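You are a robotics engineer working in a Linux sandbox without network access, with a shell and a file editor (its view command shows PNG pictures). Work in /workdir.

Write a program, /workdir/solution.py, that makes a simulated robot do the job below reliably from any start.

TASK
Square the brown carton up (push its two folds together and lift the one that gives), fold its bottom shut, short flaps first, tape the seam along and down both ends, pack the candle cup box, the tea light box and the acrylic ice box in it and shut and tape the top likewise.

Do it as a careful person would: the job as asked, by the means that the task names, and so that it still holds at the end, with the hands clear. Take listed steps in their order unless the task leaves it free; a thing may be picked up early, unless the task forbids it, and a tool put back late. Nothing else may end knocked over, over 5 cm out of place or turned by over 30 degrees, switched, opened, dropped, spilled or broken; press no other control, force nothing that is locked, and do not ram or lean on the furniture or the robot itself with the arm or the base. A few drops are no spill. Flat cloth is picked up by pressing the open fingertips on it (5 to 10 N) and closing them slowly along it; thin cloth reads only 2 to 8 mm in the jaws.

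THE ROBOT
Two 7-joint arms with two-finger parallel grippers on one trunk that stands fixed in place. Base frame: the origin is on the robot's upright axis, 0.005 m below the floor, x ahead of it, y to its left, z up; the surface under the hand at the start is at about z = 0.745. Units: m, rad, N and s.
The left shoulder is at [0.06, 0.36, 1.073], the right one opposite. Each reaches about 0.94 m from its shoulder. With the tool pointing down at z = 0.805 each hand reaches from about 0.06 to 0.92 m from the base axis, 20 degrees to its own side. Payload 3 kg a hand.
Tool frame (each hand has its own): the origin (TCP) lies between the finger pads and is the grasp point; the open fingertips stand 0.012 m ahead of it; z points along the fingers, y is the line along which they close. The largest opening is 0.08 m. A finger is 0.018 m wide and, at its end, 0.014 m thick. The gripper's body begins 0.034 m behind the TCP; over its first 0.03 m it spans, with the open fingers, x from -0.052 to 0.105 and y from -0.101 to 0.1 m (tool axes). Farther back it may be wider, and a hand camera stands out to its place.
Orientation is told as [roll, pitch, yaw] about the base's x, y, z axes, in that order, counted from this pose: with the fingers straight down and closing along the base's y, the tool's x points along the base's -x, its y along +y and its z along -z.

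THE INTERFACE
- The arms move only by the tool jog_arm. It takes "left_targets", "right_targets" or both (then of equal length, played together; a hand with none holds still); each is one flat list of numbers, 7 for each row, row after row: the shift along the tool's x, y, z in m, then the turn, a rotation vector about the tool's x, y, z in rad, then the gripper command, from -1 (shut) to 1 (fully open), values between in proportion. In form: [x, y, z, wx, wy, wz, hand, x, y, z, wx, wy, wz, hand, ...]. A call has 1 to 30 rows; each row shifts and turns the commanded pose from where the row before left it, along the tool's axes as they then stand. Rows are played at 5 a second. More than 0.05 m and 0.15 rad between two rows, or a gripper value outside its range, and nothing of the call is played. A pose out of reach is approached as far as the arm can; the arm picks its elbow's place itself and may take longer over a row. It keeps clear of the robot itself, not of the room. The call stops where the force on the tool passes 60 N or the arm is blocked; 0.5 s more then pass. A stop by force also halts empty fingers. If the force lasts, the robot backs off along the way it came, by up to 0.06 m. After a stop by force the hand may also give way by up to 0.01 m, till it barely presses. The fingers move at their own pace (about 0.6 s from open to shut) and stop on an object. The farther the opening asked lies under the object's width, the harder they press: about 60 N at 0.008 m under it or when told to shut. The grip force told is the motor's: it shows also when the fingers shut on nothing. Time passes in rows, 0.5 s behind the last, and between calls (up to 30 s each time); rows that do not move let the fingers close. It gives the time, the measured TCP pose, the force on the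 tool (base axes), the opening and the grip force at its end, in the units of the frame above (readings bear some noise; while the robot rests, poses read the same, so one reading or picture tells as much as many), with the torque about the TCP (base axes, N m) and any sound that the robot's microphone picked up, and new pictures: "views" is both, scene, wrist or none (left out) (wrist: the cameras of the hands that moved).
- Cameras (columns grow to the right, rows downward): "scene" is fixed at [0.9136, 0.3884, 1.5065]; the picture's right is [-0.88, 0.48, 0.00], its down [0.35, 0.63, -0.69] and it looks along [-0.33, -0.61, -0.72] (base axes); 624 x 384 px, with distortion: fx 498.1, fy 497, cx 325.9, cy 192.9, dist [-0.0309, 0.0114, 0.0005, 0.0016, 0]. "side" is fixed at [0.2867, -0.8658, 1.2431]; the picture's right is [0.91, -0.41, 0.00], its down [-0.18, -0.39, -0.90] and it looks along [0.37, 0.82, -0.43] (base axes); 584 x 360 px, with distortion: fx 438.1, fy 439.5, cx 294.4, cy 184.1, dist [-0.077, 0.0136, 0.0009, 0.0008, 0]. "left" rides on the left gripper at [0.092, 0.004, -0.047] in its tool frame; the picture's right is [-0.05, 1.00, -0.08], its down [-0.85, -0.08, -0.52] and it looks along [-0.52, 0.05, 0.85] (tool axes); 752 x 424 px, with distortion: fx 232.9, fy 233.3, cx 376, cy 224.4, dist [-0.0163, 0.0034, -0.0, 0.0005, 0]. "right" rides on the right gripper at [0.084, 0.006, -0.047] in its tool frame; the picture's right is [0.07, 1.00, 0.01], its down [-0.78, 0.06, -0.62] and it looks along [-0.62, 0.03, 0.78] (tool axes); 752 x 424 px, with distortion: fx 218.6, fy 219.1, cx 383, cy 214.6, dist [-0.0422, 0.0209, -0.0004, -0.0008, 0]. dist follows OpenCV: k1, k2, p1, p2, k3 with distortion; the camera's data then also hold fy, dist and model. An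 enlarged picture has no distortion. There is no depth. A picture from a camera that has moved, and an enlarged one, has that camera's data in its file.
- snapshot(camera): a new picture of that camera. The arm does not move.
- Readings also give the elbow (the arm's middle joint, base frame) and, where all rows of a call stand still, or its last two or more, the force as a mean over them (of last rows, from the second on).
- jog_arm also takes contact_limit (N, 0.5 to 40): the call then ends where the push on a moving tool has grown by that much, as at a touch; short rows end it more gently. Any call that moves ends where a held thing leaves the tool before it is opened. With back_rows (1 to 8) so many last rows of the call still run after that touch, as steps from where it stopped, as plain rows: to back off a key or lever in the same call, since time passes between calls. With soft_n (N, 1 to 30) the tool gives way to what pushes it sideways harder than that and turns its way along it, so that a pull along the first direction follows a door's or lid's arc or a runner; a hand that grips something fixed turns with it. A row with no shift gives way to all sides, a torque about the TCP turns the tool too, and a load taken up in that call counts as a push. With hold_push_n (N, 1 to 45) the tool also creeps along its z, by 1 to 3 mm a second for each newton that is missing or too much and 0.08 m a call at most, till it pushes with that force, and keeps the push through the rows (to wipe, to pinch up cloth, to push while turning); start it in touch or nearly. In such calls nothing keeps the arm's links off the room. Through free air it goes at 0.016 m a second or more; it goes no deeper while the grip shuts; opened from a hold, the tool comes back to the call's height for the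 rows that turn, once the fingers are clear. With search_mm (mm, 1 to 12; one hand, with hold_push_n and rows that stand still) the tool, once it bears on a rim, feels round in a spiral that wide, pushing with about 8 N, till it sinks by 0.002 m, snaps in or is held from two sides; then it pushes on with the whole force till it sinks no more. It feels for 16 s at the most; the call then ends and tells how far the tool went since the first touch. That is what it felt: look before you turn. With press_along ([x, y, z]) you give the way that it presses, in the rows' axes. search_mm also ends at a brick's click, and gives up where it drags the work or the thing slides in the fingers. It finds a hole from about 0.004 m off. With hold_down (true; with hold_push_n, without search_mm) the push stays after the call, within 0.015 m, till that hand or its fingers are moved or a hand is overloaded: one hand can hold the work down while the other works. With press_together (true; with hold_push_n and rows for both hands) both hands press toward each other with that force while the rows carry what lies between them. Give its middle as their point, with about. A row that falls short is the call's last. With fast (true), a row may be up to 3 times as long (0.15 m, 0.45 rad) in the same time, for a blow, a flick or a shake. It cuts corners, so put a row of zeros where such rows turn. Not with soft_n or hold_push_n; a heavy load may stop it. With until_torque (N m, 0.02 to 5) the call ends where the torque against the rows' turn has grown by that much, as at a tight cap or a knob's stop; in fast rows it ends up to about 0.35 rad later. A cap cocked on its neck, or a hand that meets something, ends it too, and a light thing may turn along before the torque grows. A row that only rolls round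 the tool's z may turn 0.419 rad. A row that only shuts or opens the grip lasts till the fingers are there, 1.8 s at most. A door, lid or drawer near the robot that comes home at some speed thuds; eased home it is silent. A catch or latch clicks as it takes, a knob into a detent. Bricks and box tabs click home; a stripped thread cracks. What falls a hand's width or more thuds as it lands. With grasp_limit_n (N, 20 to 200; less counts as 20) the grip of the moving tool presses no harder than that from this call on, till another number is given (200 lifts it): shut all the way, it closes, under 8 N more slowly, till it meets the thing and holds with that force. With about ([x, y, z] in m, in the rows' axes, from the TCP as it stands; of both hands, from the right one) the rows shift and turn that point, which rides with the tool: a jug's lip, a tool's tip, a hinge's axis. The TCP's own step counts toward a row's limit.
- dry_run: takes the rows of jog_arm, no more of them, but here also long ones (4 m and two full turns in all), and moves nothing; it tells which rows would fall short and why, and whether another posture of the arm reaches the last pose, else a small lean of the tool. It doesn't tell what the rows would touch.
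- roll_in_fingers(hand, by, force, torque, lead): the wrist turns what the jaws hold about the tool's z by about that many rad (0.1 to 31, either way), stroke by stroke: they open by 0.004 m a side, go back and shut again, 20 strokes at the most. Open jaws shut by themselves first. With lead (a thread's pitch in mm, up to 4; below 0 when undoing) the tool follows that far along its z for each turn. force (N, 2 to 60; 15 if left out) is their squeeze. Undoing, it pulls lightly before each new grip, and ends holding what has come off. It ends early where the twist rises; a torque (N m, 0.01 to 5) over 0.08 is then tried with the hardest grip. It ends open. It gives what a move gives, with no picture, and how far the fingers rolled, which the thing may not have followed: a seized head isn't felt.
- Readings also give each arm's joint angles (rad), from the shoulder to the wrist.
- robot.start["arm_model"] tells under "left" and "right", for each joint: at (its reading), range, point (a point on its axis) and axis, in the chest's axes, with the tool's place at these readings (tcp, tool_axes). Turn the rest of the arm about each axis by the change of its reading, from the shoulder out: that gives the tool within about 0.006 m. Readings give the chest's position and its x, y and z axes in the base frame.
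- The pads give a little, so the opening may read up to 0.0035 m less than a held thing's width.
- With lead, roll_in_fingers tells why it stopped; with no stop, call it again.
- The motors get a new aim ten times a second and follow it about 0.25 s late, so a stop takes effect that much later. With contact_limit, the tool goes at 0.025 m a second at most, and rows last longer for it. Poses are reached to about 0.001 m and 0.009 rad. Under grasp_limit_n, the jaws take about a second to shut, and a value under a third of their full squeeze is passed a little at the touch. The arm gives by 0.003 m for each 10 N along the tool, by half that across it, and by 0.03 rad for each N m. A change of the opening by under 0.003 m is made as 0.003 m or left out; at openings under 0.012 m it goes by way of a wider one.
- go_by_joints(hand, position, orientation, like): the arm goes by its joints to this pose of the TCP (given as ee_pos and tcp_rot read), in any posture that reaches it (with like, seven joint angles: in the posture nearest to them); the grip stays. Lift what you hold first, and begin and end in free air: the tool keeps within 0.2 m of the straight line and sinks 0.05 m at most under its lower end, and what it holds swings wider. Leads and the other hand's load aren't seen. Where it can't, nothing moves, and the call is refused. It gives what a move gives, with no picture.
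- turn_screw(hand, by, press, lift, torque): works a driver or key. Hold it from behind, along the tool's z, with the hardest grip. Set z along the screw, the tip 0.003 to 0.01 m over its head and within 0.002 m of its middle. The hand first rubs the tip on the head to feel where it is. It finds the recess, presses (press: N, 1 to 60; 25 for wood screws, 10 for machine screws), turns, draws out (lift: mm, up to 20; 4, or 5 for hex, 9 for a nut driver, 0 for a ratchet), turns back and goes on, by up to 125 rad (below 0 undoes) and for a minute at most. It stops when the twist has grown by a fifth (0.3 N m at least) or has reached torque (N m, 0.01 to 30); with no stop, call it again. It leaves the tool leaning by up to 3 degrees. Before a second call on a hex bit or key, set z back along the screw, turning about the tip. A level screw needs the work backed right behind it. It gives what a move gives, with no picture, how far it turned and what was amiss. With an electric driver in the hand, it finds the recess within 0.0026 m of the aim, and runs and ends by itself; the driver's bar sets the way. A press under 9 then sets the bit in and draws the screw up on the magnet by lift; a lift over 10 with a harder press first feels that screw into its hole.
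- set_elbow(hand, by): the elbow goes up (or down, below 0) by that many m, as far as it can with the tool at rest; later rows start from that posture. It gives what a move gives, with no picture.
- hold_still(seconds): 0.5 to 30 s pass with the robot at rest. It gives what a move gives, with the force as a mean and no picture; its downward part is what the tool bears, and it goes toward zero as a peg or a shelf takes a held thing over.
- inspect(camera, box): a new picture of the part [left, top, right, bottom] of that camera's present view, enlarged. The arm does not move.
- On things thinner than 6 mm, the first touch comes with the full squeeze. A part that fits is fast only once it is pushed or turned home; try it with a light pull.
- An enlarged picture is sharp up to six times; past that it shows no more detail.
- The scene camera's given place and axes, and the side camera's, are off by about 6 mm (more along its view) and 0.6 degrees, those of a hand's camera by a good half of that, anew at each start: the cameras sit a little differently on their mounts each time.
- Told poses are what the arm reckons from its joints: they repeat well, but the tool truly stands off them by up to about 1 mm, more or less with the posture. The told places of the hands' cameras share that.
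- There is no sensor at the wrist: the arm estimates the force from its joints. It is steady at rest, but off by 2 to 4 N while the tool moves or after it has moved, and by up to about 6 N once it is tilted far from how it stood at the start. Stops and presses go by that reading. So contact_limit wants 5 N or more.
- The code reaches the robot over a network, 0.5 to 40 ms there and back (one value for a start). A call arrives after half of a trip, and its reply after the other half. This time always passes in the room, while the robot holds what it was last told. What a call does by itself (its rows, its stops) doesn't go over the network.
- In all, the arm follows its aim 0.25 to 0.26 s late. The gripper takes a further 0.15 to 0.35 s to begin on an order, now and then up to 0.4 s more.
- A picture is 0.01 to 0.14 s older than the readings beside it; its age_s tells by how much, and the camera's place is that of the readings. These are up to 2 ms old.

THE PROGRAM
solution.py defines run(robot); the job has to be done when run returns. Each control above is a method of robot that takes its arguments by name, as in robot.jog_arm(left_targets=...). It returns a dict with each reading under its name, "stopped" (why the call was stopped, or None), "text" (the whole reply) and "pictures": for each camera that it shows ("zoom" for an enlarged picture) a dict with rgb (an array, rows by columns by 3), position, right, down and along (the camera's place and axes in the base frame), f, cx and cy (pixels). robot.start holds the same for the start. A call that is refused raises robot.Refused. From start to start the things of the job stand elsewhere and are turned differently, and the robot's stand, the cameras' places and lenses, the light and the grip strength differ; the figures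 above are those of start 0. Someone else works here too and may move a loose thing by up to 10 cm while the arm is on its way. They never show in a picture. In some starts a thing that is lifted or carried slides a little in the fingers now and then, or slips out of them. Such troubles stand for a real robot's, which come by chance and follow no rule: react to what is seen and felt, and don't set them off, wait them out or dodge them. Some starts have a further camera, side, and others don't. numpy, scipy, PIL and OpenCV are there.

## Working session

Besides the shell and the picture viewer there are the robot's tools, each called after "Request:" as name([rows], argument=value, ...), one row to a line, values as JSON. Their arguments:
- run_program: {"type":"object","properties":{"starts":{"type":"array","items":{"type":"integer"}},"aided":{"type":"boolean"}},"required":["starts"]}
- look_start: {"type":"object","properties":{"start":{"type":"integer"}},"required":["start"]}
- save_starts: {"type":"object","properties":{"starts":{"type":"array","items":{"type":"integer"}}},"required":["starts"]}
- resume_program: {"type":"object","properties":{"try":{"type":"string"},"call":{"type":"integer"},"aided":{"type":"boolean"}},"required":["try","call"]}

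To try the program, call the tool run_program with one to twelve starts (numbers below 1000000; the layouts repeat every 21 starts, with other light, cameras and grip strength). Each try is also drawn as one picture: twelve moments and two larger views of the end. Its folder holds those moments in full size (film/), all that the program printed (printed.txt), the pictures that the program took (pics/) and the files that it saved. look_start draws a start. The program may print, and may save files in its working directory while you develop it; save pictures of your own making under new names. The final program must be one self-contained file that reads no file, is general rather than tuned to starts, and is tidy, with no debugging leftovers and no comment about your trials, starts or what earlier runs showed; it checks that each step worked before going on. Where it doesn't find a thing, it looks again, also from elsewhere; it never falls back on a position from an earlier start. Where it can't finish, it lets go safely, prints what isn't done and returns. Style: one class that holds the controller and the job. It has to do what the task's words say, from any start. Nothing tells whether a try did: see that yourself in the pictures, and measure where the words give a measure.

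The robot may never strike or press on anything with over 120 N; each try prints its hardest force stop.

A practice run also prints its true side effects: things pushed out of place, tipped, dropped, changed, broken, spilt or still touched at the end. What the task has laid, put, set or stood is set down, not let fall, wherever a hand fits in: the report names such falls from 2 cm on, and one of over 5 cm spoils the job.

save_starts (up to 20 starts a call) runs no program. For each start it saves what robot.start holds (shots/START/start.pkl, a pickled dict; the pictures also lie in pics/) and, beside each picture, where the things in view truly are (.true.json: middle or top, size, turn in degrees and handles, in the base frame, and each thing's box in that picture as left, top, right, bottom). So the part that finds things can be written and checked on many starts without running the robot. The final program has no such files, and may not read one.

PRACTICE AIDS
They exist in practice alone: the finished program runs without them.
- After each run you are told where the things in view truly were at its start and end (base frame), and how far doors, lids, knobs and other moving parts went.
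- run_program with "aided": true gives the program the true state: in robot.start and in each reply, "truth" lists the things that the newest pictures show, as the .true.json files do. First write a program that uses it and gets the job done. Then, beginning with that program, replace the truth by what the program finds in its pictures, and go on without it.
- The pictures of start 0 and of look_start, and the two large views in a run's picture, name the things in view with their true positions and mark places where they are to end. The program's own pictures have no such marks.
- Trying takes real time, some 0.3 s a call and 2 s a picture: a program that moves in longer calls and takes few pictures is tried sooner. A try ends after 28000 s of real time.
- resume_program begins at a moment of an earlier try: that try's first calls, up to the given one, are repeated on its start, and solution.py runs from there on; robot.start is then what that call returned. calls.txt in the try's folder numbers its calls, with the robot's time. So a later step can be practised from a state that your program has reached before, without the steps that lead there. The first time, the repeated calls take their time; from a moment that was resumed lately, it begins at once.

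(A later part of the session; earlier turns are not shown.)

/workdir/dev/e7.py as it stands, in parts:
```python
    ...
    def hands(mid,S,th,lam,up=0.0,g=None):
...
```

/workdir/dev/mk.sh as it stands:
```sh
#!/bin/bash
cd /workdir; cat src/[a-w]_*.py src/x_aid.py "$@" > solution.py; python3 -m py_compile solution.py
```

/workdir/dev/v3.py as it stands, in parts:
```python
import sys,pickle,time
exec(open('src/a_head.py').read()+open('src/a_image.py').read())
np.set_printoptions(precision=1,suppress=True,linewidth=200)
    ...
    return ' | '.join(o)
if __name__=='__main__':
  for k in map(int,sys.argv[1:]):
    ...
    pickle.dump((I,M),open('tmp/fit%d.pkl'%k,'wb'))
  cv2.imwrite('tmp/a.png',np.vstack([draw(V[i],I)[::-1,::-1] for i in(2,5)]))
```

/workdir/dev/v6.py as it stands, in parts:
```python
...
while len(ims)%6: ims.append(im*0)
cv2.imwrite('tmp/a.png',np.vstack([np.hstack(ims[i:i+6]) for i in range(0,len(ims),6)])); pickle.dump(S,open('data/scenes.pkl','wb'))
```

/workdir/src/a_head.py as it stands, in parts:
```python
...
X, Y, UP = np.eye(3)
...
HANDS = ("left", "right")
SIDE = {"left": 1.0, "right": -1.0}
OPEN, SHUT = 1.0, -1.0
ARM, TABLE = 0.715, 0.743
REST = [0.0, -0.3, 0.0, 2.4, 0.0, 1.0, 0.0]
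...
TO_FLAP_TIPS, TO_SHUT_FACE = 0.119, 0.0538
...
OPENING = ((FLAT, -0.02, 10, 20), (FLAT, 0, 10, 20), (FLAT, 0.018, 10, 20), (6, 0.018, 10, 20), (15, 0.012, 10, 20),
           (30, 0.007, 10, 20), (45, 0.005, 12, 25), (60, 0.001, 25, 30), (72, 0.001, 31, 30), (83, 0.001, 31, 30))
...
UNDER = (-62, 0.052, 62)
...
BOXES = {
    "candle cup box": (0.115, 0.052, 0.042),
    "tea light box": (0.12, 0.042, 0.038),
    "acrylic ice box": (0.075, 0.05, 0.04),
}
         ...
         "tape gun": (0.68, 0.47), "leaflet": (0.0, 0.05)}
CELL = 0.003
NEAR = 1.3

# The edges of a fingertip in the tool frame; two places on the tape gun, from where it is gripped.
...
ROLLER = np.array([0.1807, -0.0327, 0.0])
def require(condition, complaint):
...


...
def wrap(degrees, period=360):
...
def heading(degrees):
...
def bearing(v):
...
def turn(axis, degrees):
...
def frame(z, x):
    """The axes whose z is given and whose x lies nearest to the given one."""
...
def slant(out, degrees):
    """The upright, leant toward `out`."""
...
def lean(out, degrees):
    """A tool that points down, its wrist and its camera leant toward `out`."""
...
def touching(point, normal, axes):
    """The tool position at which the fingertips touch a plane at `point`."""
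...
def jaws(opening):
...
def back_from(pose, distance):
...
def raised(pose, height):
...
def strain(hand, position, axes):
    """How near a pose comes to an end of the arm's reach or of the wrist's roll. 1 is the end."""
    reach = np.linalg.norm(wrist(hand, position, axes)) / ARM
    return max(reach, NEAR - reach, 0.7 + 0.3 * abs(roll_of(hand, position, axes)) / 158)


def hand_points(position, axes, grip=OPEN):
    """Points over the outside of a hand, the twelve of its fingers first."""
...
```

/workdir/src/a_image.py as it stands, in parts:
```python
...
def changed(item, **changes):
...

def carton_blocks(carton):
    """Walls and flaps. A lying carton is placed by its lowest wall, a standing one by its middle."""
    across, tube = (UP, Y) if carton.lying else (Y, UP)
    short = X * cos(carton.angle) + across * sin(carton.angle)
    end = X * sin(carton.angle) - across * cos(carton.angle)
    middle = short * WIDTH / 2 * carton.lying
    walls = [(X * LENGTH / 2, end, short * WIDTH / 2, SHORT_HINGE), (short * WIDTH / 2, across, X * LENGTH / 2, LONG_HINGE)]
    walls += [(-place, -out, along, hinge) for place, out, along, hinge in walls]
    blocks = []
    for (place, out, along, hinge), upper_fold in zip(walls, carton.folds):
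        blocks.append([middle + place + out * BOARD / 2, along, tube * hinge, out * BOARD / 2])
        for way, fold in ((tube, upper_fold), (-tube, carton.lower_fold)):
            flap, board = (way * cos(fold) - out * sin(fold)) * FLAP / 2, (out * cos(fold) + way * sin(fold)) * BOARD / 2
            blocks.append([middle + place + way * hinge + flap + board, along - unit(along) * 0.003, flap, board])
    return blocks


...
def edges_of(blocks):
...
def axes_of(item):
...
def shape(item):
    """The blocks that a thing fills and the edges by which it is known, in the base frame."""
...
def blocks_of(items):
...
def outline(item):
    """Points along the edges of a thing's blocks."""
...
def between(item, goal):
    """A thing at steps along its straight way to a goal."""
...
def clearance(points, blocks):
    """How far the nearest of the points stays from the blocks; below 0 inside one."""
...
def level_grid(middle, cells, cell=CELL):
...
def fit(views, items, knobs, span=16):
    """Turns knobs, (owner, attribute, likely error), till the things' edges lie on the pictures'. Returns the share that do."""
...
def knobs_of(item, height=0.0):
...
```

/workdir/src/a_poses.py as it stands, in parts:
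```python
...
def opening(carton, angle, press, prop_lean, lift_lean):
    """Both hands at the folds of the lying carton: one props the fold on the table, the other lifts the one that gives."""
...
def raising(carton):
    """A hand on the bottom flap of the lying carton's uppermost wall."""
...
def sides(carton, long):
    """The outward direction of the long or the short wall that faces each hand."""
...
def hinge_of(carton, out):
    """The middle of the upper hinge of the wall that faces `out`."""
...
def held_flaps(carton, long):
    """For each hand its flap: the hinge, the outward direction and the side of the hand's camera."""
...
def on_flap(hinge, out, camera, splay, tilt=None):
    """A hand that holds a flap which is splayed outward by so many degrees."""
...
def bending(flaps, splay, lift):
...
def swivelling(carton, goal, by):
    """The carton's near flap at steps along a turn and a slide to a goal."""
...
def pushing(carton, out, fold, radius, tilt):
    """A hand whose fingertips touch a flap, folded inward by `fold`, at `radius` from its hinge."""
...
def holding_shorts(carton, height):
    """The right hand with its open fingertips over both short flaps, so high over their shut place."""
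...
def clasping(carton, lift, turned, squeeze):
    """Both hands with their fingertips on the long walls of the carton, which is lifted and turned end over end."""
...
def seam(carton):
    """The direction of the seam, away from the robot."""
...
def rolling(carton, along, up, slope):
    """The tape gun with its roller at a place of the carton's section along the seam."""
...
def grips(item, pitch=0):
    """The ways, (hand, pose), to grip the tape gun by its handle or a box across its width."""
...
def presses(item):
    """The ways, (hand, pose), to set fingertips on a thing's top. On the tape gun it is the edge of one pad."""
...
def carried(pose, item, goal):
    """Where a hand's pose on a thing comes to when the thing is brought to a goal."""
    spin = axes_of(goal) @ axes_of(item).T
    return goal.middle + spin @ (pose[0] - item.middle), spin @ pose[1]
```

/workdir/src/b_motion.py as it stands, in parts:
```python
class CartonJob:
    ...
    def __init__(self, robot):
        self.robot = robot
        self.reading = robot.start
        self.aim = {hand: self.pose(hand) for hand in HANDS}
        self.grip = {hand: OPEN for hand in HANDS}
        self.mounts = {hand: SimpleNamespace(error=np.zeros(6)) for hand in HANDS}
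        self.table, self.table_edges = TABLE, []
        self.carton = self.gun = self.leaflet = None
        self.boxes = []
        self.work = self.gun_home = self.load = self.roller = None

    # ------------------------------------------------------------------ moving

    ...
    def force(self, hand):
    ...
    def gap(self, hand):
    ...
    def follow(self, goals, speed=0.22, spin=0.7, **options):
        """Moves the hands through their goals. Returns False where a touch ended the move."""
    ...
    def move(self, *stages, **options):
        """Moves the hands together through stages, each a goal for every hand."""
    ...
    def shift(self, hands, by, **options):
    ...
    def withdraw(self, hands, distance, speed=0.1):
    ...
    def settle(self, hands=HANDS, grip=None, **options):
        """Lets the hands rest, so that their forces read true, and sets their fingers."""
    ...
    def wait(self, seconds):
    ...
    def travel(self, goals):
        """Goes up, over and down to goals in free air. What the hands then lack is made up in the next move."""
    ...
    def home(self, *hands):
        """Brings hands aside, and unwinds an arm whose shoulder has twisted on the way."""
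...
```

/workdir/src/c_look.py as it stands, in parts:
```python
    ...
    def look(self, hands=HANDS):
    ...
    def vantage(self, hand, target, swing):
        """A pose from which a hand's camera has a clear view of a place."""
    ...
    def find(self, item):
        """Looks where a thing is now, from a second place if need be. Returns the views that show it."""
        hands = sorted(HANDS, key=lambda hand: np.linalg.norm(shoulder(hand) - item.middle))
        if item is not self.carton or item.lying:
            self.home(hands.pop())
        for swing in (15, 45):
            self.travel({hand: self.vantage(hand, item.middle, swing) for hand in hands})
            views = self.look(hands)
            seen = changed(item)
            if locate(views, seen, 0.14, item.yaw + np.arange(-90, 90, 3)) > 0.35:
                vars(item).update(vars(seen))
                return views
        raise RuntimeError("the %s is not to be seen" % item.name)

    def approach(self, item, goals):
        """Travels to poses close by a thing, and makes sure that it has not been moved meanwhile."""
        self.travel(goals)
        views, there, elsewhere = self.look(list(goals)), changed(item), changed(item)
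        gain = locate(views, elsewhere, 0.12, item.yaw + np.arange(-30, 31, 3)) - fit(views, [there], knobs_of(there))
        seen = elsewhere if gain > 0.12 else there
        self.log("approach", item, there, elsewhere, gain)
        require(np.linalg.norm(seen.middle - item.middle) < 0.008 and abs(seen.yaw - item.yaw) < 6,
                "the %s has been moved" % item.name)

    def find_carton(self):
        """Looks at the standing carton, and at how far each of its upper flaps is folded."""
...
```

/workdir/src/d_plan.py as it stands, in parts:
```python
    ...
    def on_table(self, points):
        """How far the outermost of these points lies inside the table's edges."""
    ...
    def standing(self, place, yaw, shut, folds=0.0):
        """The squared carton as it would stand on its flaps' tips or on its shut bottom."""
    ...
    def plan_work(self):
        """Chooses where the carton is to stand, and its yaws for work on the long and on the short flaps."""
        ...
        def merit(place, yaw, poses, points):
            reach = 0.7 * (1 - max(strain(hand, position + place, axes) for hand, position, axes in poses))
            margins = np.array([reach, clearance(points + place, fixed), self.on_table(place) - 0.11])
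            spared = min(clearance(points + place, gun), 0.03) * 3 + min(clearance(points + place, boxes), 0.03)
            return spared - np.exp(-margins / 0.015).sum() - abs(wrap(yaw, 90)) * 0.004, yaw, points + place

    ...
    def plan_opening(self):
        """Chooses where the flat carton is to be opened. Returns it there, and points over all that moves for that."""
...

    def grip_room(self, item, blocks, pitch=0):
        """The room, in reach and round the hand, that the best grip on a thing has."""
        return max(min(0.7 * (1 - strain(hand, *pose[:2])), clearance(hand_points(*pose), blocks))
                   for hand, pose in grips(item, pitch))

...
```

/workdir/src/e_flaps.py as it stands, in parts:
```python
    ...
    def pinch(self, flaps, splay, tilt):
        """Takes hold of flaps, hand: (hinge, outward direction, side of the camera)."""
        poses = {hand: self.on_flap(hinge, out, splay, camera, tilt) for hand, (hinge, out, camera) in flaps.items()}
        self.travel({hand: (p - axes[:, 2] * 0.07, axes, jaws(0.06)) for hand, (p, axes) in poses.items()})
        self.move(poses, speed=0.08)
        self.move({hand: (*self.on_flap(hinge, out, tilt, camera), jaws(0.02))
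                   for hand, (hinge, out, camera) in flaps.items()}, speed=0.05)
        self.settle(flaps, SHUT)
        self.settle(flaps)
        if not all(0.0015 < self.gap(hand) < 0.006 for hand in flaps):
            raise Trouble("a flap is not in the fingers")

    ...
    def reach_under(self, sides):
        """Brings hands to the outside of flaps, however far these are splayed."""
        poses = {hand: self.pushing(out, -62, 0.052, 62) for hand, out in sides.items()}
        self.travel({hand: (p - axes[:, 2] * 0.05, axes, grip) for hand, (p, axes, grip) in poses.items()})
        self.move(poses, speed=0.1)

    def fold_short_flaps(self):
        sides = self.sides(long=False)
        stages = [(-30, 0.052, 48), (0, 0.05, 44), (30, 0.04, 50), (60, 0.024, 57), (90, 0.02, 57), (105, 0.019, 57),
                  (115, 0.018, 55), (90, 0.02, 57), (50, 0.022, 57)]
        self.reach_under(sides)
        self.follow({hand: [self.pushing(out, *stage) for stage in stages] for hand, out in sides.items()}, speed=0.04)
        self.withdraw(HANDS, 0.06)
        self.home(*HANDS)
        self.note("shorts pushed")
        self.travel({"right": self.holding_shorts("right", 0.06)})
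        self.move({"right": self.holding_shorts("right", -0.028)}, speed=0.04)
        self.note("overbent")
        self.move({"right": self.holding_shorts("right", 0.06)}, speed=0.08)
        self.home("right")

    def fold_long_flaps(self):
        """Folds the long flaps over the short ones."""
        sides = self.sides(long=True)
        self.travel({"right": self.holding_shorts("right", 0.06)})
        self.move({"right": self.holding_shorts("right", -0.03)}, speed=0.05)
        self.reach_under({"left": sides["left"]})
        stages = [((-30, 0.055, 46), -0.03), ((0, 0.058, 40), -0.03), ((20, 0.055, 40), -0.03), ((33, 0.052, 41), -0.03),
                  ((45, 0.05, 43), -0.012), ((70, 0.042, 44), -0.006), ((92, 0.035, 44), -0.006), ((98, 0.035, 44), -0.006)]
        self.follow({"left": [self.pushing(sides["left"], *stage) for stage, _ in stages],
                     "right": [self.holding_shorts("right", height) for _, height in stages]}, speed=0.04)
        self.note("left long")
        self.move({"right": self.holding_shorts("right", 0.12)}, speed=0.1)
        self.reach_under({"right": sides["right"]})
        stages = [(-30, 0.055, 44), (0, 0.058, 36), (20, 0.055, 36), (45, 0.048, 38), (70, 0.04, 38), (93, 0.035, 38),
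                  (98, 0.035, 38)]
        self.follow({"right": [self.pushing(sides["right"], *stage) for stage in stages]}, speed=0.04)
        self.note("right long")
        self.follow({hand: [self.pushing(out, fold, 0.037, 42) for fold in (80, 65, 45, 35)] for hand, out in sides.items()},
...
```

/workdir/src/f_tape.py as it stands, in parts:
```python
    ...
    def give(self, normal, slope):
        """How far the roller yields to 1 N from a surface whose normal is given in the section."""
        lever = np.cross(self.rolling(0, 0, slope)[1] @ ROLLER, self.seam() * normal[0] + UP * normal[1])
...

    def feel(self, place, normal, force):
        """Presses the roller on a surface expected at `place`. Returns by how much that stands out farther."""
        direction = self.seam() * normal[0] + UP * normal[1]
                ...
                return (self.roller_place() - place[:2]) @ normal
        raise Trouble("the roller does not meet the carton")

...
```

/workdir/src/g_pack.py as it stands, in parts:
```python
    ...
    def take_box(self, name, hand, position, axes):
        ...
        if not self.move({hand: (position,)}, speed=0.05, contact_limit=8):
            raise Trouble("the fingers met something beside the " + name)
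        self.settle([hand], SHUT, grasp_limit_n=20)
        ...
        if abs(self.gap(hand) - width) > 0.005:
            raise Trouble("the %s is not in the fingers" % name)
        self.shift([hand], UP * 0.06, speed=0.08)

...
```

```bash
cd /workdir && mkdir -p old && mv src/e_flaps.py src/f_tape.py src/g_pack.py old/ && python3 - <<'E'
h=open('src/a_head.py').read().replace("NEAR = 1.3\n","").replace("NEAR - reach","1.265 - reach")
h=h.replace('''SIDE = {"left": 1.0, "right": -1.0}\n''','''SIDE = {"left": 1.0, "right": -1.0}\nOTHER = {"left": "right", "right": "left"}\n''')
open('src/a_head.py','w').write(h)
p=open('src/a_poses.py').read()
p=p.replace("    return goal.middle + spin @ (pose[0] - item.middle), spin @ pose[1]\n","""    return (goal.middle + spin @ (pose[0] - item.middle), spin @ pose[1], *pose[2:])


def room(hand, pose, blocks):
    \"\"\"How much a pose has to spare, in the arm's reach and round the hand.\"\"\"
    return min(ARM * (1 - strain(hand, *pose[:2])), clearance(hand_points(*pose), blocks))
""")
open('src/a_poses.py','w').write(p)
s=open('src/d_plan.py').read()
s=s[:s.index('    def grip_room')]+'''    def free_grips(self, item):
        return [way for way in grips(item) if room(*way, blocks_of(self.others(item))) > 0.002]

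    def free_spot(self, item, busy):
        """The thing at the nearest place that is good to grip it at: one clear of the busy points if it can be lifted
        from where it is, else one that it can slide to."""
        ways, others = self.free_grips(item), self.others(item)
        solid, boxes = blocks_of(others), blocks_of([other for other in others if other.name in BOXES])
        later = blocks_of(others + [self.standing(self.work.place, self.work.yaws[False], True, -55.0)]) if ways else solid
        busy = busy[busy[:, 2] < self.table + 0.1]

        def serves(trial, margin):
            clear = not ways or clearance(busy, blocks_of([trial])) > margin + 0.008
            return clear and any(room(hand, carried(pose, item, trial), later) > margin for hand, pose in ways or grips(item))

        def attainable(trial, margin):
            if self.on_table(outline(trial)) < min(margin - 0.015, self.on_table(outline(item))):
                return False
            if ways:
                return clearance(outline(trial), solid) > 0.008 and clearance(outline(trial), boxes) > 0.03 + margin / 2
            return all(clearance(outline(step), solid) > 0.003 for step in between(item, trial)[1:])

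        if ways and serves(item, 0.002):
            return item
        trials = [(np.linalg.norm(middle - item.middle) + abs(by) * 0.0004, changed(item, middle=middle, yaw=item.yaw + by))
                  for middle in level_grid(item.middle, 32, 0.02).reshape(-1, 3) if self.on_table(middle) > 0.03
                  for by in (range(-90, 91, 30) if ways else [0])]
        trials.sort(key=first)
        for margin in (0.02, 0.01, 0.003):
            for _, trial in trials:
                if serves(trial, margin) and attainable(trial, margin):
                    return trial
        raise RuntimeError("there is no room for the " + item.name)

'''
s=s.replace('0.7 * (1 - max','ARM * (1 - max')
open('src/d_plan.py','w').write(s)
E
cat > src/e_handle.py <<'E'
    # ------------------------------------------------------------------ handling things

    def slide(self, item, goal):
        """Presses fingertips on a thing and draws it over the table to a goal."""
        steps = between(item, goal)
        hand, pose = min(presses(item), key=lambda way: max(0.9, *(strain(way[0], *carried(way[1], item, step)[:2])
                                                                   for step in steps)))
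        self.make_way(hand)
        self.approach(item, {hand: raised(pose, 0.07)})
        self.move({hand: raised(pose, 0.006)}, speed=0.08)
        require(not self.move({hand: raised(pose, -0.012)}, speed=0.012, contact_limit=6),
                "the fingers do not meet the " + item.name)
        pressed = raised(self.pose(hand), -0.0025)
        self.follow({hand: [carried(pressed, item, step) for step in steps[:1] + steps]}, speed=0.06, spin=0.4)
        self.log("slid")
        self.shift([hand], UP * 0.04, speed=0.1)
        item.middle, item.yaw = goal.middle, goal.yaw
        self.find(item)

    def take(self, item, goal, pitch=0):
        """Grips a thing in the way that suits both its place and its goal, and lifts it."""
        blocks = blocks_of(self.others(item))

        def cost(way):
            ends = way[1], carried(way[1], item, goal)
            return sum(strain(way[0], *end[:2]) ** 8 - 200 * min(room(way[0], end, blocks), 0.005) for end in ends)

        hand, pose = min(grips(item, pitch), key=cost)
        self.make_way(hand)
        self.approach(item, {hand: raised(pose, 0.09)})
        self.move({hand: raised(pose, 0.04)}, speed=0.1)
        require(self.move({hand: pose}, speed=0.05, contact_limit=8), "the fingers met something beside the " + item.name)
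        self.settle([hand], SHUT, grasp_limit_n=200 if item is self.gun else 20)
        self.settle([hand])
        position, axes = self.pose(hand)
        offset = axes.T @ (item.middle - position) * [1, 0, 1]
        self.load = SimpleNamespace(hand=hand, item=item, offset=offset, axes=pose[1].T @ axes_of(item))
        self.shift([hand], UP * 0.06, speed=0.08)
        self.check_load()

    def load_width(self):
        return HANDLE if self.load.item is self.gun else BOXES[self.load.item.name][1]

    def check_load(self):
        require(abs(self.gap(self.load.hand) - self.load_width()) < 0.005, "the %s is not in the fingers" % self.load.item.name)

    def look_at_load(self):
        """Sees how the held thing sits between the fingers."""
        load, views = self.load, self.look([self.load.hand])
        self.check_load()
        position, axes = self.pose(load.hand)
        seen = changed(load.item, middle=position + axes @ load.offset, frame=axes @ load.axes, yaw=0.0)
        knobs = [(seen, "middle", seen.frame[:, axis] * 0.004) for axis in (0, 2)] + [(seen, "pitch", 5.0)]
        support = fit(views, [seen], knobs, span=40)
        self.log("load", seen, support)
        if support > 0.35:
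            load.offset, load.axes = axes.T @ (seen.middle - position), axes.T @ axes_of(seen)

    def holding(self, goal):
        """The pose of the hand that brings the held thing to a goal."""
        axes = axes_of(goal) @ self.load.axes.T
        return goal.middle - axes @ self.load.offset, axes

    def set_down(self, goal, over=0.02):
        """Lowers the held thing to a goal, feeling its way from so high over it, and lets it go."""
        hand, item = self.load.hand, self.load.item
        self.travel({hand: raised(self.holding(goal), over + 0.04)})
        self.look_at_load()
        pose = self.holding(goal)
        self.move({hand: raised(pose, over + 0.03)}, {hand: raised(pose, over)}, speed=0.08)
        self.move({hand: raised(pose, -0.002)}, speed=0.05, contact_limit=7)
        self.log("lowered", self.pose(hand)[0] - pose[0])
        self.check_load()
        require(self.pose(hand)[0][2] - pose[0][2] < 0.008, "the %s does not go down" % item.name)
        self.settle([hand], jaws(self.load_width() + 0.009), grasp_limit_n=200)
        item.middle, item.yaw, self.load = goal.middle, goal.yaw, None
        self.withdraw([hand], 0.035, speed=0.05)
        self.shift([hand], UP * over)

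    def clear_away(self, item, busy):
        """Brings a thing out of the busy points' way and to where it can be gripped."""
        for _ in range(4):
            if self.free_spot(item, busy) is item:
                return
            self.find(item)
            self.bring(item, self.free_spot(item, busy))
        raise RuntimeError("the %s stays in the way" % item.name)

    def bring(self, item, goal):
        if self.free_grips(item) and self.free_grips(goal):
            self.take(item, goal)
            self.set_down(goal)
        else:
            self.slide(item, goal)

    def make_room(self):
        self.plan_work()
        self.work.flat, points = self.plan_opening()
        for box in sorted(self.boxes, key=lambda box: not self.free_grips(box)):
            self.clear_away(box, np.concatenate([self.work.points, points]))
        if clearance(self.work.points, blocks_of([self.gun])) < 0.01:
            self.clear_away(self.gun, np.concatenate([self.work.points, points]))

    def fetch_gun(self):
        self.clear_away(self.gun, self.work.points)

    def put_gun_back(self):
        self.find(self.gun)
        if not near(self.gun, self.gun_home, 0.02, 12):
            self.bring(self.gun, self.gun_home)
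        require(near(self.gun, self.gun_home, 0.035, 22), "the tape gun is not in its place")

E
cat > src/f_open.py <<'E'
    # ------------------------------------------------------------------ squaring the carton up

    def lay_out(self):
        """Draws the flat carton to where both hands get at its folds."""
        self.find(self.carton)
        if not near(self.carton, self.work.flat, 0.01, 4):
            self.slide(self.carton, self.work.flat)
        require(near(self.carton, self.work.flat, 0.02, 7), "the carton does not slide")

    def open_up(self):
        """Pushes the carton's two folds together and lifts the one that gives."""
        stages = [opening(self.carton, *stage) for stage in OPENING]
        self.approach(self.carton, {hand: raised(pose, 0.08) for hand, pose in stages[0].items()})
        self.move({hand: raised(pose, 0.006) for hand, pose in stages[0].items()}, speed=0.08)
        self.settle()
        self.aim = {hand: self.pose(hand) for hand in HANDS}
        self.move(*stages[:2], speed=0.03)
        self.log("at folds")
        self.move(*stages[2:3], speed=0.015)
        self.log("pressed")
        self.move(*stages[3:4], speed=0.015)
        self.log("6")
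        self.move(*stages[4:], speed=0.04, spin=0.25)
        self.log("opened")
        self.wait(SETTING)
        self.move(*stages[:5:-1], *(opening(self.carton, angle, -0.004, 12, 25) for angle in (35, 25)), speed=0.04, spin=0.25)
        self.move({hand: (position + axes[:, 0] * 0.02 + UP * 0.04,) for hand, (position, axes) in self.aim.items()}, speed=0.1)
        self.carton.angle = 35.0
        self.find(self.carton)
        require(self.carton.angle > 15, "the carton stays flat")

    def stand_up(self):
        """Lifts the half open carton by a bottom flap, and stands it on its top flaps."""
        carton = self.carton
        (hand, pose), = raising(carton).items()
        self.make_way(hand)
        self.approach(carton, {hand: raised(back_from(pose, 0.06), 0.05)})
        self.follow({hand: [(pose[0] + heading(carton.yaw - 90) * 0.04 - UP * 0.012,), raised(pose, -0.012), pose]}, speed=0.1)
        self.shut_on_flaps([hand])
        goal = self.standing(self.work.place, carton.yaw + wrap(self.work.yaws[False] - carton.yaw, 180), False)
        goal.angle, out = carton.angle, heading(goal.yaw + 90)
        position = hinge_of(goal, out) + UP * 0.056
        self.follow({hand: [(np.r_[pose[0][:2], position[2] + 0.025], turn(heading(carton.yaw), -60) @ pose[1]),
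                            (position + UP * 0.025, frame(-slant(out, 15), heading(goal.yaw)))]}, speed=0.1)
        self.log("hanging")
        self.move({hand: (position, frame(-slant(out, 5), heading(goal.yaw)))}, speed=0.04)
        vars(carton).update(vars(goal))
        self.let_go([hand])
        self.find_carton()

    def shear(self):
        """Works the carton past square by its short flaps, so that it springs back to square."""
        carton, spring = self.carton, 47.0
        for _ in range(3):
            beyond = 90 + np.copysign(spring, 90 - carton.angle)
            goal = self.standing(self.work.place, carton.yaw + wrap(self.work.yaws[False] - carton.yaw, 180), False)
            self.pinch(held_flaps(carton, False), 0, 10)
            angles = np.r_[np.linspace(carton.angle, beyond, 14), np.linspace(beyond, 90, 7)]
            states = [carton] + [changed(goal, angle=angle) for angle in angles]
            self.move(*(bending(held_flaps(state, False), 25, 0.03) for state in states), speed=0.1, spin=0.45)
            self.move(bending(held_flaps(goal, False), 12, 0.001), speed=0.05)
            vars(carton).update(vars(goal))
            self.let_go(HANDS)
            self.find_carton()
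            if abs(carton.angle - 90) < 3:
                return
            spring = abs(beyond - carton.angle)
        raise RuntimeError("the carton does not stay square")

E
cat > src/g_flaps.py <<'E'
    # ------------------------------------------------------------------ flaps

    def shut_on_flaps(self, hands):
        self.settle(hands, SHUT)
        self.settle(hands)
        require(all(0.0012 < self.gap(hand) < 0.006 for hand in hands), "a flap is not in the fingers")

    def pinch(self, flaps, splay, tilt):
        """Takes hold of flaps that are splayed so far, and brings them to the hands' tilt."""
        poses = {hand: (*on_flap(*flap, splay, tilt), jaws(0.06)) for hand, flap in flaps.items()}
        self.approach(self.carton, {hand: back_from(pose, 0.07) for hand, pose in poses.items()})
        self.move(poses, speed=0.08)
        self.move({hand: (*on_flap(*flap, tilt), jaws(0.02)) for hand, flap in flaps.items()}, speed=0.05)
        self.shut_on_flaps(flaps)

    def let_go(self, hands):
        self.settle(hands, jaws(0.04))
        self.withdraw(hands, 0.06)

    def splay(self, long):
        """Bends two opposite flaps outward till they stay there."""
        flaps = held_flaps(self.carton, long)
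        self.pinch(flaps, 0, 35 if long else 22)
        stages = (45, 0), (60, 0.01), (75, 0.03), (90, 0.05), (107, 0.08), (90, 0.06), (70, 0.03), (55, 0.01), (55, 0.001)
        self.move(*(bending(flaps, *stage) for stage in stages), speed=0.1, spin=0.5)
        self.carton.folds[int(long)::2] = -52
        self.let_go(HANDS)
        self.find_carton()
        require(max(self.carton.folds[int(long)::2]) < -25, "the flaps do not stay out")

    def swivel(self, long):
        """Turns the carton by its near flap till its long or its short walls face the hands."""
        carton = self.carton
        by = wrap(self.work.yaws[long] - carton.yaw + 60, 180) - 60
        goal = changed(carton, middle=self.work.place + UP * carton.middle[2], yaw=carton.yaw + by)
        flaps = swivelling(carton, goal.middle, by)
        self.make_way("left")
        self.pinch({"left": flaps[0]}, -carton.folds[round((bearing(flaps[0][1]) - carton.yaw) / 90) % 4], 12)
        self.move(*(bending({"left": flap}, 12, 0.001) for flap in flaps), speed=0.08, spin=0.5)
        vars(carton).update(vars(goal))
        self.let_go(["left"])
        self.find_carton()
        require(near(carton, goal, 0.02, 6), "the carton does not follow")

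    def reach_under(self, outs):
        """Brings hands to the outside of flaps, however far these are splayed."""
        poses = {hand: pushing(self.carton, out, *UNDER) for hand, out in outs.items()}
        self.approach(self.carton, {hand: back_from(pose, 0.05) for hand, pose in poses.items()})
        self.move(poses, speed=0.1)

    def push(self, outs, stages):
        self.follow({hand: [pushing(self.carton, out, *stage) for stage in stages] for hand, out in outs.items()}, speed=0.04)

    def fold_short_flaps(self, packed):
        """Folds the short flaps in, as far past shut as there is room, and holds them till their creases have set."""
        outs = sides(self.carton, False)
        self.reach_under(outs)
        self.push(outs, [(-30, 0.052, 48), (0, 0.05, 44), (30, 0.04, 50), (60, 0.024, 57), (90, 0.02, 57), (105, 0.019, 57)]
                  + [(122, 0.018, 55)] * (not packed))
        self.log("shorts pushed")
        self.wait(SETTING)
        self.push(outs, [(90, 0.02, 57), (50, 0.022, 57)])
        self.carton.folds[::2] = 55 if packed else 65
        self.withdraw(HANDS, 0.06)
        self.find_carton()
        require(min(self.carton.folds[::2]) > 40, "a short flap stands up")

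    def fold_long_flaps(self, packed):
        """Folds the long flaps in; the right hand holds the short ones down till the first lies on them."""
        carton, outs = self.carton, sides(self.carton, True)
        depth = -0.005 if packed else -0.03
        self.make_way("right")
        self.approach(carton, {"right": holding_shorts(carton, 0.07)})
        self.move({"right": holding_shorts(carton, depth)}, speed=0.05)
        carton.folds[::2] = 95 if packed else 115
        self.reach_under({"left": outs["left"]})
        stages = [((-30, 0.055, 46), depth), ((0, 0.058, 40), depth), ((20, 0.055, 40), depth), ((33, 0.052, 41), depth),
                  ((45, 0.05, 43), max(depth, -0.012)), ((70, 0.042, 44), -0.005), ((92, 0.035, 44), -0.005), ((98, 0.035, 44), -0.005)]
        self.move(*({"left": pushing(carton, outs["left"], *stage), "right": holding_shorts(carton, height)}
                    for stage, height in stages), speed=0.04)
        self.log("left long")
        self.move({"right": holding_shorts(carton, 0.12)}, speed=0.1)
        self.travel({"right": back_from(pushing(carton, outs["right"], *UNDER), 0.05)})
        self.push({"right": outs["right"]}, [UNDER, (-30, 0.055, 44), (0, 0.058, 36), (20, 0.055, 36), (45, 0.048, 38),
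                                             (70, 0.04, 38), (93, 0.035, 38), (98, 0.035, 38)])
        self.log("right long")
        self.wait(SETTING)
        self.push(outs, [(fold, 0.037, 42) for fold in (80, 65, 45, 35)])
        carton.folds[:] = 65, 45, 65, 45
        self.withdraw(HANDS, 0.06)
        self.find_carton()
        require(min(carton.folds[1::2]) > 28, "a long flap stands up")

    def turn_over(self):
        """Clasps the carton between the fingertips of both hands and turns it onto its shut bottom."""
        carton = changed(self.carton)
        self.approach(self.carton, {hand: raised(pose, 0.12) for hand, pose in clasping(carton, 0, 0, -0.03).items()})
        self.move(clasping(carton, 0, 0, -0.03))
        self.settle()
        self.aim = {hand: self.pose(hand) for hand in HANDS}
        free = self.force("left") - self.force("right")
        self.move(clasping(carton, 0, 0, SQUEEZE), speed=0.04)
        self.move(clasping(carton, 0.06, 0, SQUEEZE), speed=0.07)
        self.log("clasped", (self.force("left") - self.force("right") - free) @ sides(carton, True)["left"])
        require((self.force("left") - self.force("right") - free) @ sides(carton, True)["left"] > 5, "the carton is not clasped")
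        self.move(*(clasping(carton, 0.06, turned, SQUEEZE) for turned in range(6, 181, 6)),
                  clasping(carton, -0.035, 180, SQUEEZE), speed=0.07)
        self.move(clasping(carton, -0.05, 180, SQUEEZE), speed=0.025, contact_limit=8)
        self.log("turned")
        vars(self.carton).update(vars(self.standing(carton.middle, carton.yaw, True)))
        self.move(clasping(carton, -0.047, 180, -0.03), speed=0.06)
        self.move(clasping(carton, 0.17, 180, -0.06))
        self.find_carton()

    def pack_box(self, box, offset, roll, height):
        """Sets a box crosswise into the carton, `offset` from its middle; a rolled hand dips deeper into the opening."""
        self.find(box)
        along = heading(wrap(self.carton.yaw - 90, 180) + 90)
        middle = np.r_[(self.carton.middle + along * offset)[:2], self.table + height]
        goals = [changed(box, middle=middle, yaw=bearing(along) + by, frame=turn(np.cross(along, UP), roll)) for by in (90, -90)]
        self.set_down(self.take(box, goals, 12 if roll else 0), over=0.095 if roll else 0.06)
        self.find_carton()

E
cat > src/h_tape.py <<'E'
    # ------------------------------------------------------------------ tape

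    def hold_down(self, along, axes, opening, depth):
        """Presses the left fingertips on the long flaps, so that they lie shut."""
        pose = touching(self.carton.middle + seam(self.carton) * along + UP * TO_SHUT_FACE, UP, axes), axes, jaws(opening)
        self.travel({"left": raised(pose, 0.07)})
        self.move({"left": raised(pose, 0.005)}, speed=0.05)
        self.move({"left": raised(pose, -depth)}, speed=0.02)
        self.holding_down = True
        self.log("holding")

    def roll(self, *places, speed=0.04):
        """Brings the gun's roller through places: along the seam, over the carton's middle, and the gun's slope."""
        way = []
        for place in places:
            count = int(abs(place[2] - self.roller[2]) / 5) + 1
            way += [self.holding(rolling(self.carton, *step)) for step in np.linspace(self.roller, place, count + 1)[1:]]
            self.roller = np.array(place)
        self.follow({"right": way + way[-1:] * 2}, speed=speed, spin=0.45)
        self.log("roll")

    def roller_place(self):
        position, axes = self.pose("right")
        offset = position + axes @ (self.load.offset + self.load.axes @ ROLLER) - self.carton.middle
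        return np.array([offset @ seam(self.carton), offset[2]])

    def give(self, normal, slope):
        """How far the roller yields to 1 N from a surface whose normal is given in the section."""
        lever = np.cross(rolling(self.carton, 0, 0, slope).frame @ ROLLER, seam(self.carton) * normal[0] + UP * normal[1])
        return 0.00015 + 0.03 * lever @ lever

    def feel(self, place, normal):
        """Presses the roller on a surface expected at `place`. Returns by how much that stands out farther."""
        direction = seam(self.carton) * normal[0] + UP * normal[1]
        step = np.r_[normal, 0] * self.give(normal, place[2]) * ROLLING_FORCE
        free = self.force("right") @ direction
        for attempt in range(1, 7):
            self.roll(place - step * attempt, speed=0.02)
            if self.force("right") @ direction - free > 0.6 * ROLLING_FORCE:
                return (self.roller_place() - place[:2]) @ normal
        raise RuntimeError("the roller does not meet the carton")

    def tape_far_end(self):
        self.roll((0.118, 0.007, 10))
        far = 0.1085 + self.feel((0.1085, 0.007, 10), (1, 0))
        pressed = far - ROLLING_FORCE * self.give((1, 0), 10)
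        self.roll((pressed, 0.048, 10))
        self.roll((pressed, 0.066, 10), (far - 0.018, 0.069, 10))
        return far

    def tape_seam(self, far):
        """Rolls along the seam, while the left hand changes from its near end to its far one."""
        left = sides(self.carton, True)["left"]
        top = 0.0638 + self.feel((far - 0.02, 0.0638, 10), (0, 1))
        places = [(along, top - 1.2 * ROLLING_FORCE * self.give((0, 1), slope), slope)
                  for along, slope in ((0.06, 10), (-0.005, 10), (-0.025, -5), (-0.045, -18), (-0.065, -32), (-0.085, -45))]
        self.roll(*places[:2])
        self.shift(["left"], UP * 0.06, speed=0.1)
        self.move({"left": (self.aim["left"][0] + left * 0.2 + UP * 0.03, lean(left, 15), jaws(0.028))})
        self.roll(*places[2:])
        self.hold_down(0.06, lean(left, 15), 0.028, 0.005)

    def tape_near_end(self):
        """Rolls down the near wall and tips the gun till its blade cuts the tape."""
        self.roll((-0.097, 0.061, -52), (-0.117, 0.064, -62), (-0.117, 0.041, -65), speed=0.025)
        pressed = -0.1085 - self.feel((-0.1085, 0.041, -65), (-1, 0)) + ROLLING_FORCE * self.give((-1, 0), -65)
        self.roll((pressed, 0.005, -65))
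        for slope in range(-54, -11, 6):
            self.roll((pressed, 0.005, slope))
            if "snap" in self.reading["text"]:
                break
        self.roll((-0.13, 0.01, slope))

    def tape(self):
        """Lays one strip up the far end, along the seam and down the near end."""
        carton = self.carton
        self.make_way("left")
        self.hold_down(-0.07, lean(-seam(carton), 20), 0.074, 0.007)
        self.travel({"right": self.vantage("right", carton.middle, 60)})
        carton.folds[:] = 90
        self.log("held", fit(self.look(), [carton], knobs_of(carton)[:5]))
        self.find(self.gun)
        self.take(self.gun, [self.gun])
        self.home("right")
        self.look_at_load()
        self.roller = 0.14, 0.007, 10
        aside = np.array([0.6, -0.3, self.table + 0.36]), self.holding(rolling(carton, 0, 0, -70))[1]
        self.follow({"right": [aside, self.holding(rolling(carton, 0.14, 0.12, 10)), self.holding(rolling(carton, *self.roller))]})
        self.settle(["right"])
        self.aim["right"] = self.pose("right")
        self.tape_seam(self.tape_far_end())
        self.tape_near_end()
        self.holding_down = False
        self.shift(["left"], UP * 0.08, speed=0.1)
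        self.home("left")
        self.roll((-0.13, 0.15, -10), speed=0.15)
        self.move({"right": aside})
        self.home("right")
        self.set_down(changed(self.gun))
        self.find_carton()
        require(min(carton.folds[1::2]) > 80, "the tape does not hold the flaps")

E
cat > src/j_job.py <<'E'
    # ------------------------------------------------------------------ the job

    def recover(self):
        """Lets go, sets down what is held and brings the hands clear."""
        self.aim, self.holding_down = {hand: self.pose(hand) for hand in HANDS}, False
        load = self.load
        if load and self.gap(load.hand) < 0.01:
            load.item.middle, self.load = np.r_[self.aim[load.hand][0][:2], load.item.middle[2]], None
        free = [hand for hand in HANDS if not self.load or hand != load.hand]
        self.settle(free, OPEN)
        self.withdraw(free, 0.03)
        self.home(*free)
        if self.load:
            self.home(load.hand)
            self.set_down(changed(load.item))
            self.home(load.hand)

    def insist(self, step, *arguments):
        """Takes a step; where that fails, lets go, looks again and takes it anew."""
        for tries_left in (2, 1, 0):
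            try:
                return step(*arguments)
            except (RuntimeError, self.robot.Refused) as trouble:
                print("Trouble:", trouble)
                self.log("trouble")
                self.recover()
                if not tries_left:
                    raise
                if self.work:
                    self.find(self.carton) if self.carton.lying else self.find_carton()

    def pack(self, name, *how):
        self.pack_box(next(box for box in self.boxes if box.name == name), *how)

    def parts(self):
        return [
            ("finding the things and making room", [(self.survey,), (self.make_room,)]),
            ("squaring the carton up", [(self.lay_out,), (self.open_up,), (self.stand_up,), (self.shear,)]),
            ("folding the bottom shut", [(self.fold_short_flaps, False), (self.swivel, True), (self.fold_long_flaps, False)]),
            ("taping the bottom", [(self.fetch_gun,), (self.tape,)]),
            ("turning the carton over", [(self.turn_over,), (self.splay, True), (self.swivel, False), (self.splay, False)]),
            ("packing the candle cup box", [(self.pack, "candle cup box", 0.0365, 15, 0.042)]),
            ("packing the tea light box", [(self.pack, "tea light box", -0.0365, -15, 0.043)]),
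            ("packing the acrylic ice box", [(self.pack, "acrylic ice box", 0.025, 0, 0.0705)]),
            ("folding the top shut", [(self.fold_short_flaps, True), (self.swivel, True), (self.fold_long_flaps, True)]),
            ("taping the top", [(self.tape,)]),
            ("putting the tape gun back", [(self.put_gun_back,), (self.home, *HANDS)]),
        ]

    def run(self):
        parts = self.parts()
        try:
            while parts:
                for step in parts[0][1]:
                    self.insist(*step)
                parts.pop(0)
            print("The carton is packed, shut and taped.")
        except (RuntimeError, self.robot.Refused) as trouble:
            print("Stopped (%s). Not done: %s." % (trouble, "; ".join(name for name, _ in parts)))


E
python3 - <<'E'
import re
def sub(f,*pairs):
    s=open(f).read()
    for a,b in pairs:
        assert a in s,(f,a); s=s.replace(a,b)
    open(f,'w').write(s)
sub('src/e_handle.py',('''    def take(self, item, goal, pitch=0):
        """Grips a thing in the way that suits both its place and its goal, and lifts it."""''','''    def take(self, item, goals, pitch=0):
        """Grips a thing in the way that suits both its place and one of its goals, and lifts it. Returns that goal."""'''),
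('carried(way[1], item, goal)\n','carried(way[1], item, way[2])\n'),
('hand, pose = min(grips(item, pitch), key=cost)','hand, pose, goal = min([(*way, goal) for way in grips(item, pitch) for goal in goals], key=cost)'),
('''speed=0.08)
        self.check_load()
''','''speed=0.08)
        self.check_load()
        return goal
'''))
sub('src/b_motion.py',('self.roller = None\n','self.roller = None\n        self.holding_down = False\n'))
open('src/b_motion.py','a').write('''    def make_way(self, hand):
        if not self.holding_down:
            self.home(OTHER[hand])

''')
sub('src/c_look.py',("            self.home(hands.pop())","            hands.pop()\n            self.make_way(*hands)"))
sub('src/a_head.py',("CELL = 0.003\n","CELL = 0.003\nSETTING, SQUEEZE, ROLLING_FORCE, HANDLE = 7, 0.005, 5, 0.022\n"))
sub('src/a_image.py',("def carton_blocks",'''def near(item, goal, distance, degrees):
    return np.linalg.norm(item.middle - goal.middle) < distance and abs(item.yaw - goal.yaw) < degrees


def carton_blocks'''))
sub('src/c_look.py',('''        require(np.linalg.norm(seen.middle - item.middle) < 0.008 and abs(seen.yaw - item.yaw) < 6,
                "the''','''        require(near(seen, item, 0.008, 6), "the'''))
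E
cat > dev/sub.py <<'E'
def sub(f,*pairs):
    f='/workdir/'+f; s=open(f).read()
    for a,b in pairs:
        assert a in s,(f,a); s=s.replace(a,b)
    open(f,'w').write(s)
def cut(f,a,b,new):
    f='/workdir/'+f; s=open(f).read(); i=s.index(a); k=s.index(b,i) if b else len(s)
    open(f,'w').write(s[:i]+new+s[k:])
E
cat > dev/p1.py <<'E'
import sys,pickle,time,glob
exec(''.join(open(f).read() for f in sorted(glob.glob('src/[a-w]_*.py'))))
np.set_printoptions(precision=2,suppress=True,linewidth=200)
S=pickle.load(open('data/scenes.pkl','rb'))
class Fake(CartonJob):
    def __init__(s,k):
        s.table,I,s.table_edges=pickle.loads(pickle.dumps(S[k])); s.boxes=I[:3]; s.carton,s.gun,s.leaflet=I[3:]; s.txt=''; s.moves=[]
    def log(s,tag,*a): s.txt+=' %s'%np.array(a)
    def find(s,i): pass
    def bring(s,i,g):
        s.txt+=' %s%s'%(i.name[:3],'' if s.free_grips(i) and s.free_grips(g) else '(slide)'); s.moves.append((changed(i),g)); i.middle,i.yaw=g.middle,g.yaw
def one(k):
    j=Fake(k); t=time.time(); flat0=changed(j.carton)
    try:
        j.make_room(); j.carton=j.standing(j.work.place,j.work.yaws[True],False); j.fetch_gun()
    except RuntimeError as e: j.txt+=' !!%s'%e
    print(k,j.work.place[:2],list(j.work.yaws.values()),j.txt,'%.0fs'%(time.time()-t),flush=True)
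    im=np.full((300,330,3),255,np.uint8); px=lambda P:(int((0.55-P[1])/0.004),int((1.3-P[0])/0.004))
    for n,o in j.table_edges: cv2.line(im,px(n*o+np.cross(UP,n)*2),px(n*o-np.cross(UP,n)*2),(255,0,0))
    def dr(i,c):
        for a,b in edges_of(shape(i)[0]): cv2.line(im,px(a),px(b),c)
    dr(flat0,(210,210,210))
    for a,b in j.moves: dr(a,(210,210,210)); cv2.line(im,px(a.middle),px(b.middle),(0,0,255))
    if hasattr(j.work,'flat'): dr(j.work.flat,(0,160,255))
    for i in j.others(flat0)+[j.carton]: dr(i,(0,100,0))
    for p in j.work.points[j.work.points[:,2]<j.table+0.07]: cv2.circle(im,px(p),0,(255,0,255))
    cv2.putText(im,str(k),(4,16),0,0.6,(0,0,255),2); return im
if __name__=='__main__':
    from multiprocessing import Pool
    ims=Pool(2).map(one,[int(a) for a in sys.argv[1:]] or range(21),1)
    while len(ims)%6: ims.append(ims[0]*0)
    cv2.imwrite('tmp/a.png',np.vstack([np.hstack(ims[i:i+6]) for i in range(0,len(ims),6)]))
E
OMP_NUM_THREADS=1 timeout 560 python3 dev/p1.py
```

```text
1 [ 0.66 -0.22] [-10, -100]  [-1.5  -0.06] can tea acr 32s
2 [ 0.68 -0.14] [-5, -100]  [-1.67  0.01] can acr !!there is no room for the tape gun 15s
0 [ 0.54 -0.26] [20, -100]  [-0.98  0.04] can tea acr !!there is no room for the tape gun 62s
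3 [ 0.66 -0.16] [-5, -80]  [-1.75 -0.08] acr can(slide) can tea !!there is no room for the tape gun 34s
4 [ 0.68 -0.16] [-5, -80]  [-1.62  0.04] tea acr tap(slide) tap 26s
5 [ 0.68 -0.14] [-5, -80]  [-1.82 -0.02] acr !!there is no room for the tape gun 9s
6 [ 0.58 -0.22] [20, -80]  [-1.38 -0.07] can tea tap(slide) 12s
8 [ 0.64 -0.14] [-5, -80]  [-2.01 -0.09] can tea acr(slide) acr tap(slide) 13s
7 [ 0.66 -0.16] [-5, -100]  [-1.61  0.03] can tea acr !!there is no room for the tape gun 63s
9 [ 0.58 -0.2 ] [20, -80]  [-1.56 -0.11] can tea acr tap(slide) tap 48s
10 [0.48 0.18] [-10, -90]  [-2.53  0.01] can tea acr !!there is no room for the tape gun 13s
11 [ 0.66 -0.16] [-5, -80]  [-1.67 -0.  ] can acr 11s
12 [ 0.66 -0.22] [-10, -100]  [-1.46  0.01] acr tap(slide) 8s
14 [ 0.46 -0.22] [20, -100]  [-0.81 -0.04] can tea acr !!there is no room for the tape gun 52s
13 [ 0.48 -0.22] [20, -80]  [-0.83 -0.11] can tea acr !!there is no room for the tape gun 71s
15 [ 0.66 -0.16] [-5, -80]  [-1.63  0.03] can tea acr tap(slide) 32s
16 [ 0.58 -0.26] [20, -100]  [-1.15 -0.08] tea acr can(slide) can tap 38s
18 [ 0.44 -0.2 ] [20, -100]  [-0.79 -0.09] can tea acr tap 53s
17 [ 0.44 -0.2 ] [20, -100]  [-0.78  0.01] can tea acr tap 93s
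20 [ 0.66 -0.22] [-10, -100]  [-1.48 -0.05] can tea tap(slide) tap 18s
19 [ 0.44 -0.2 ] [20, -100]  [-1.8 -0.2] can tea !!there is no room for the tape gun 77s
```

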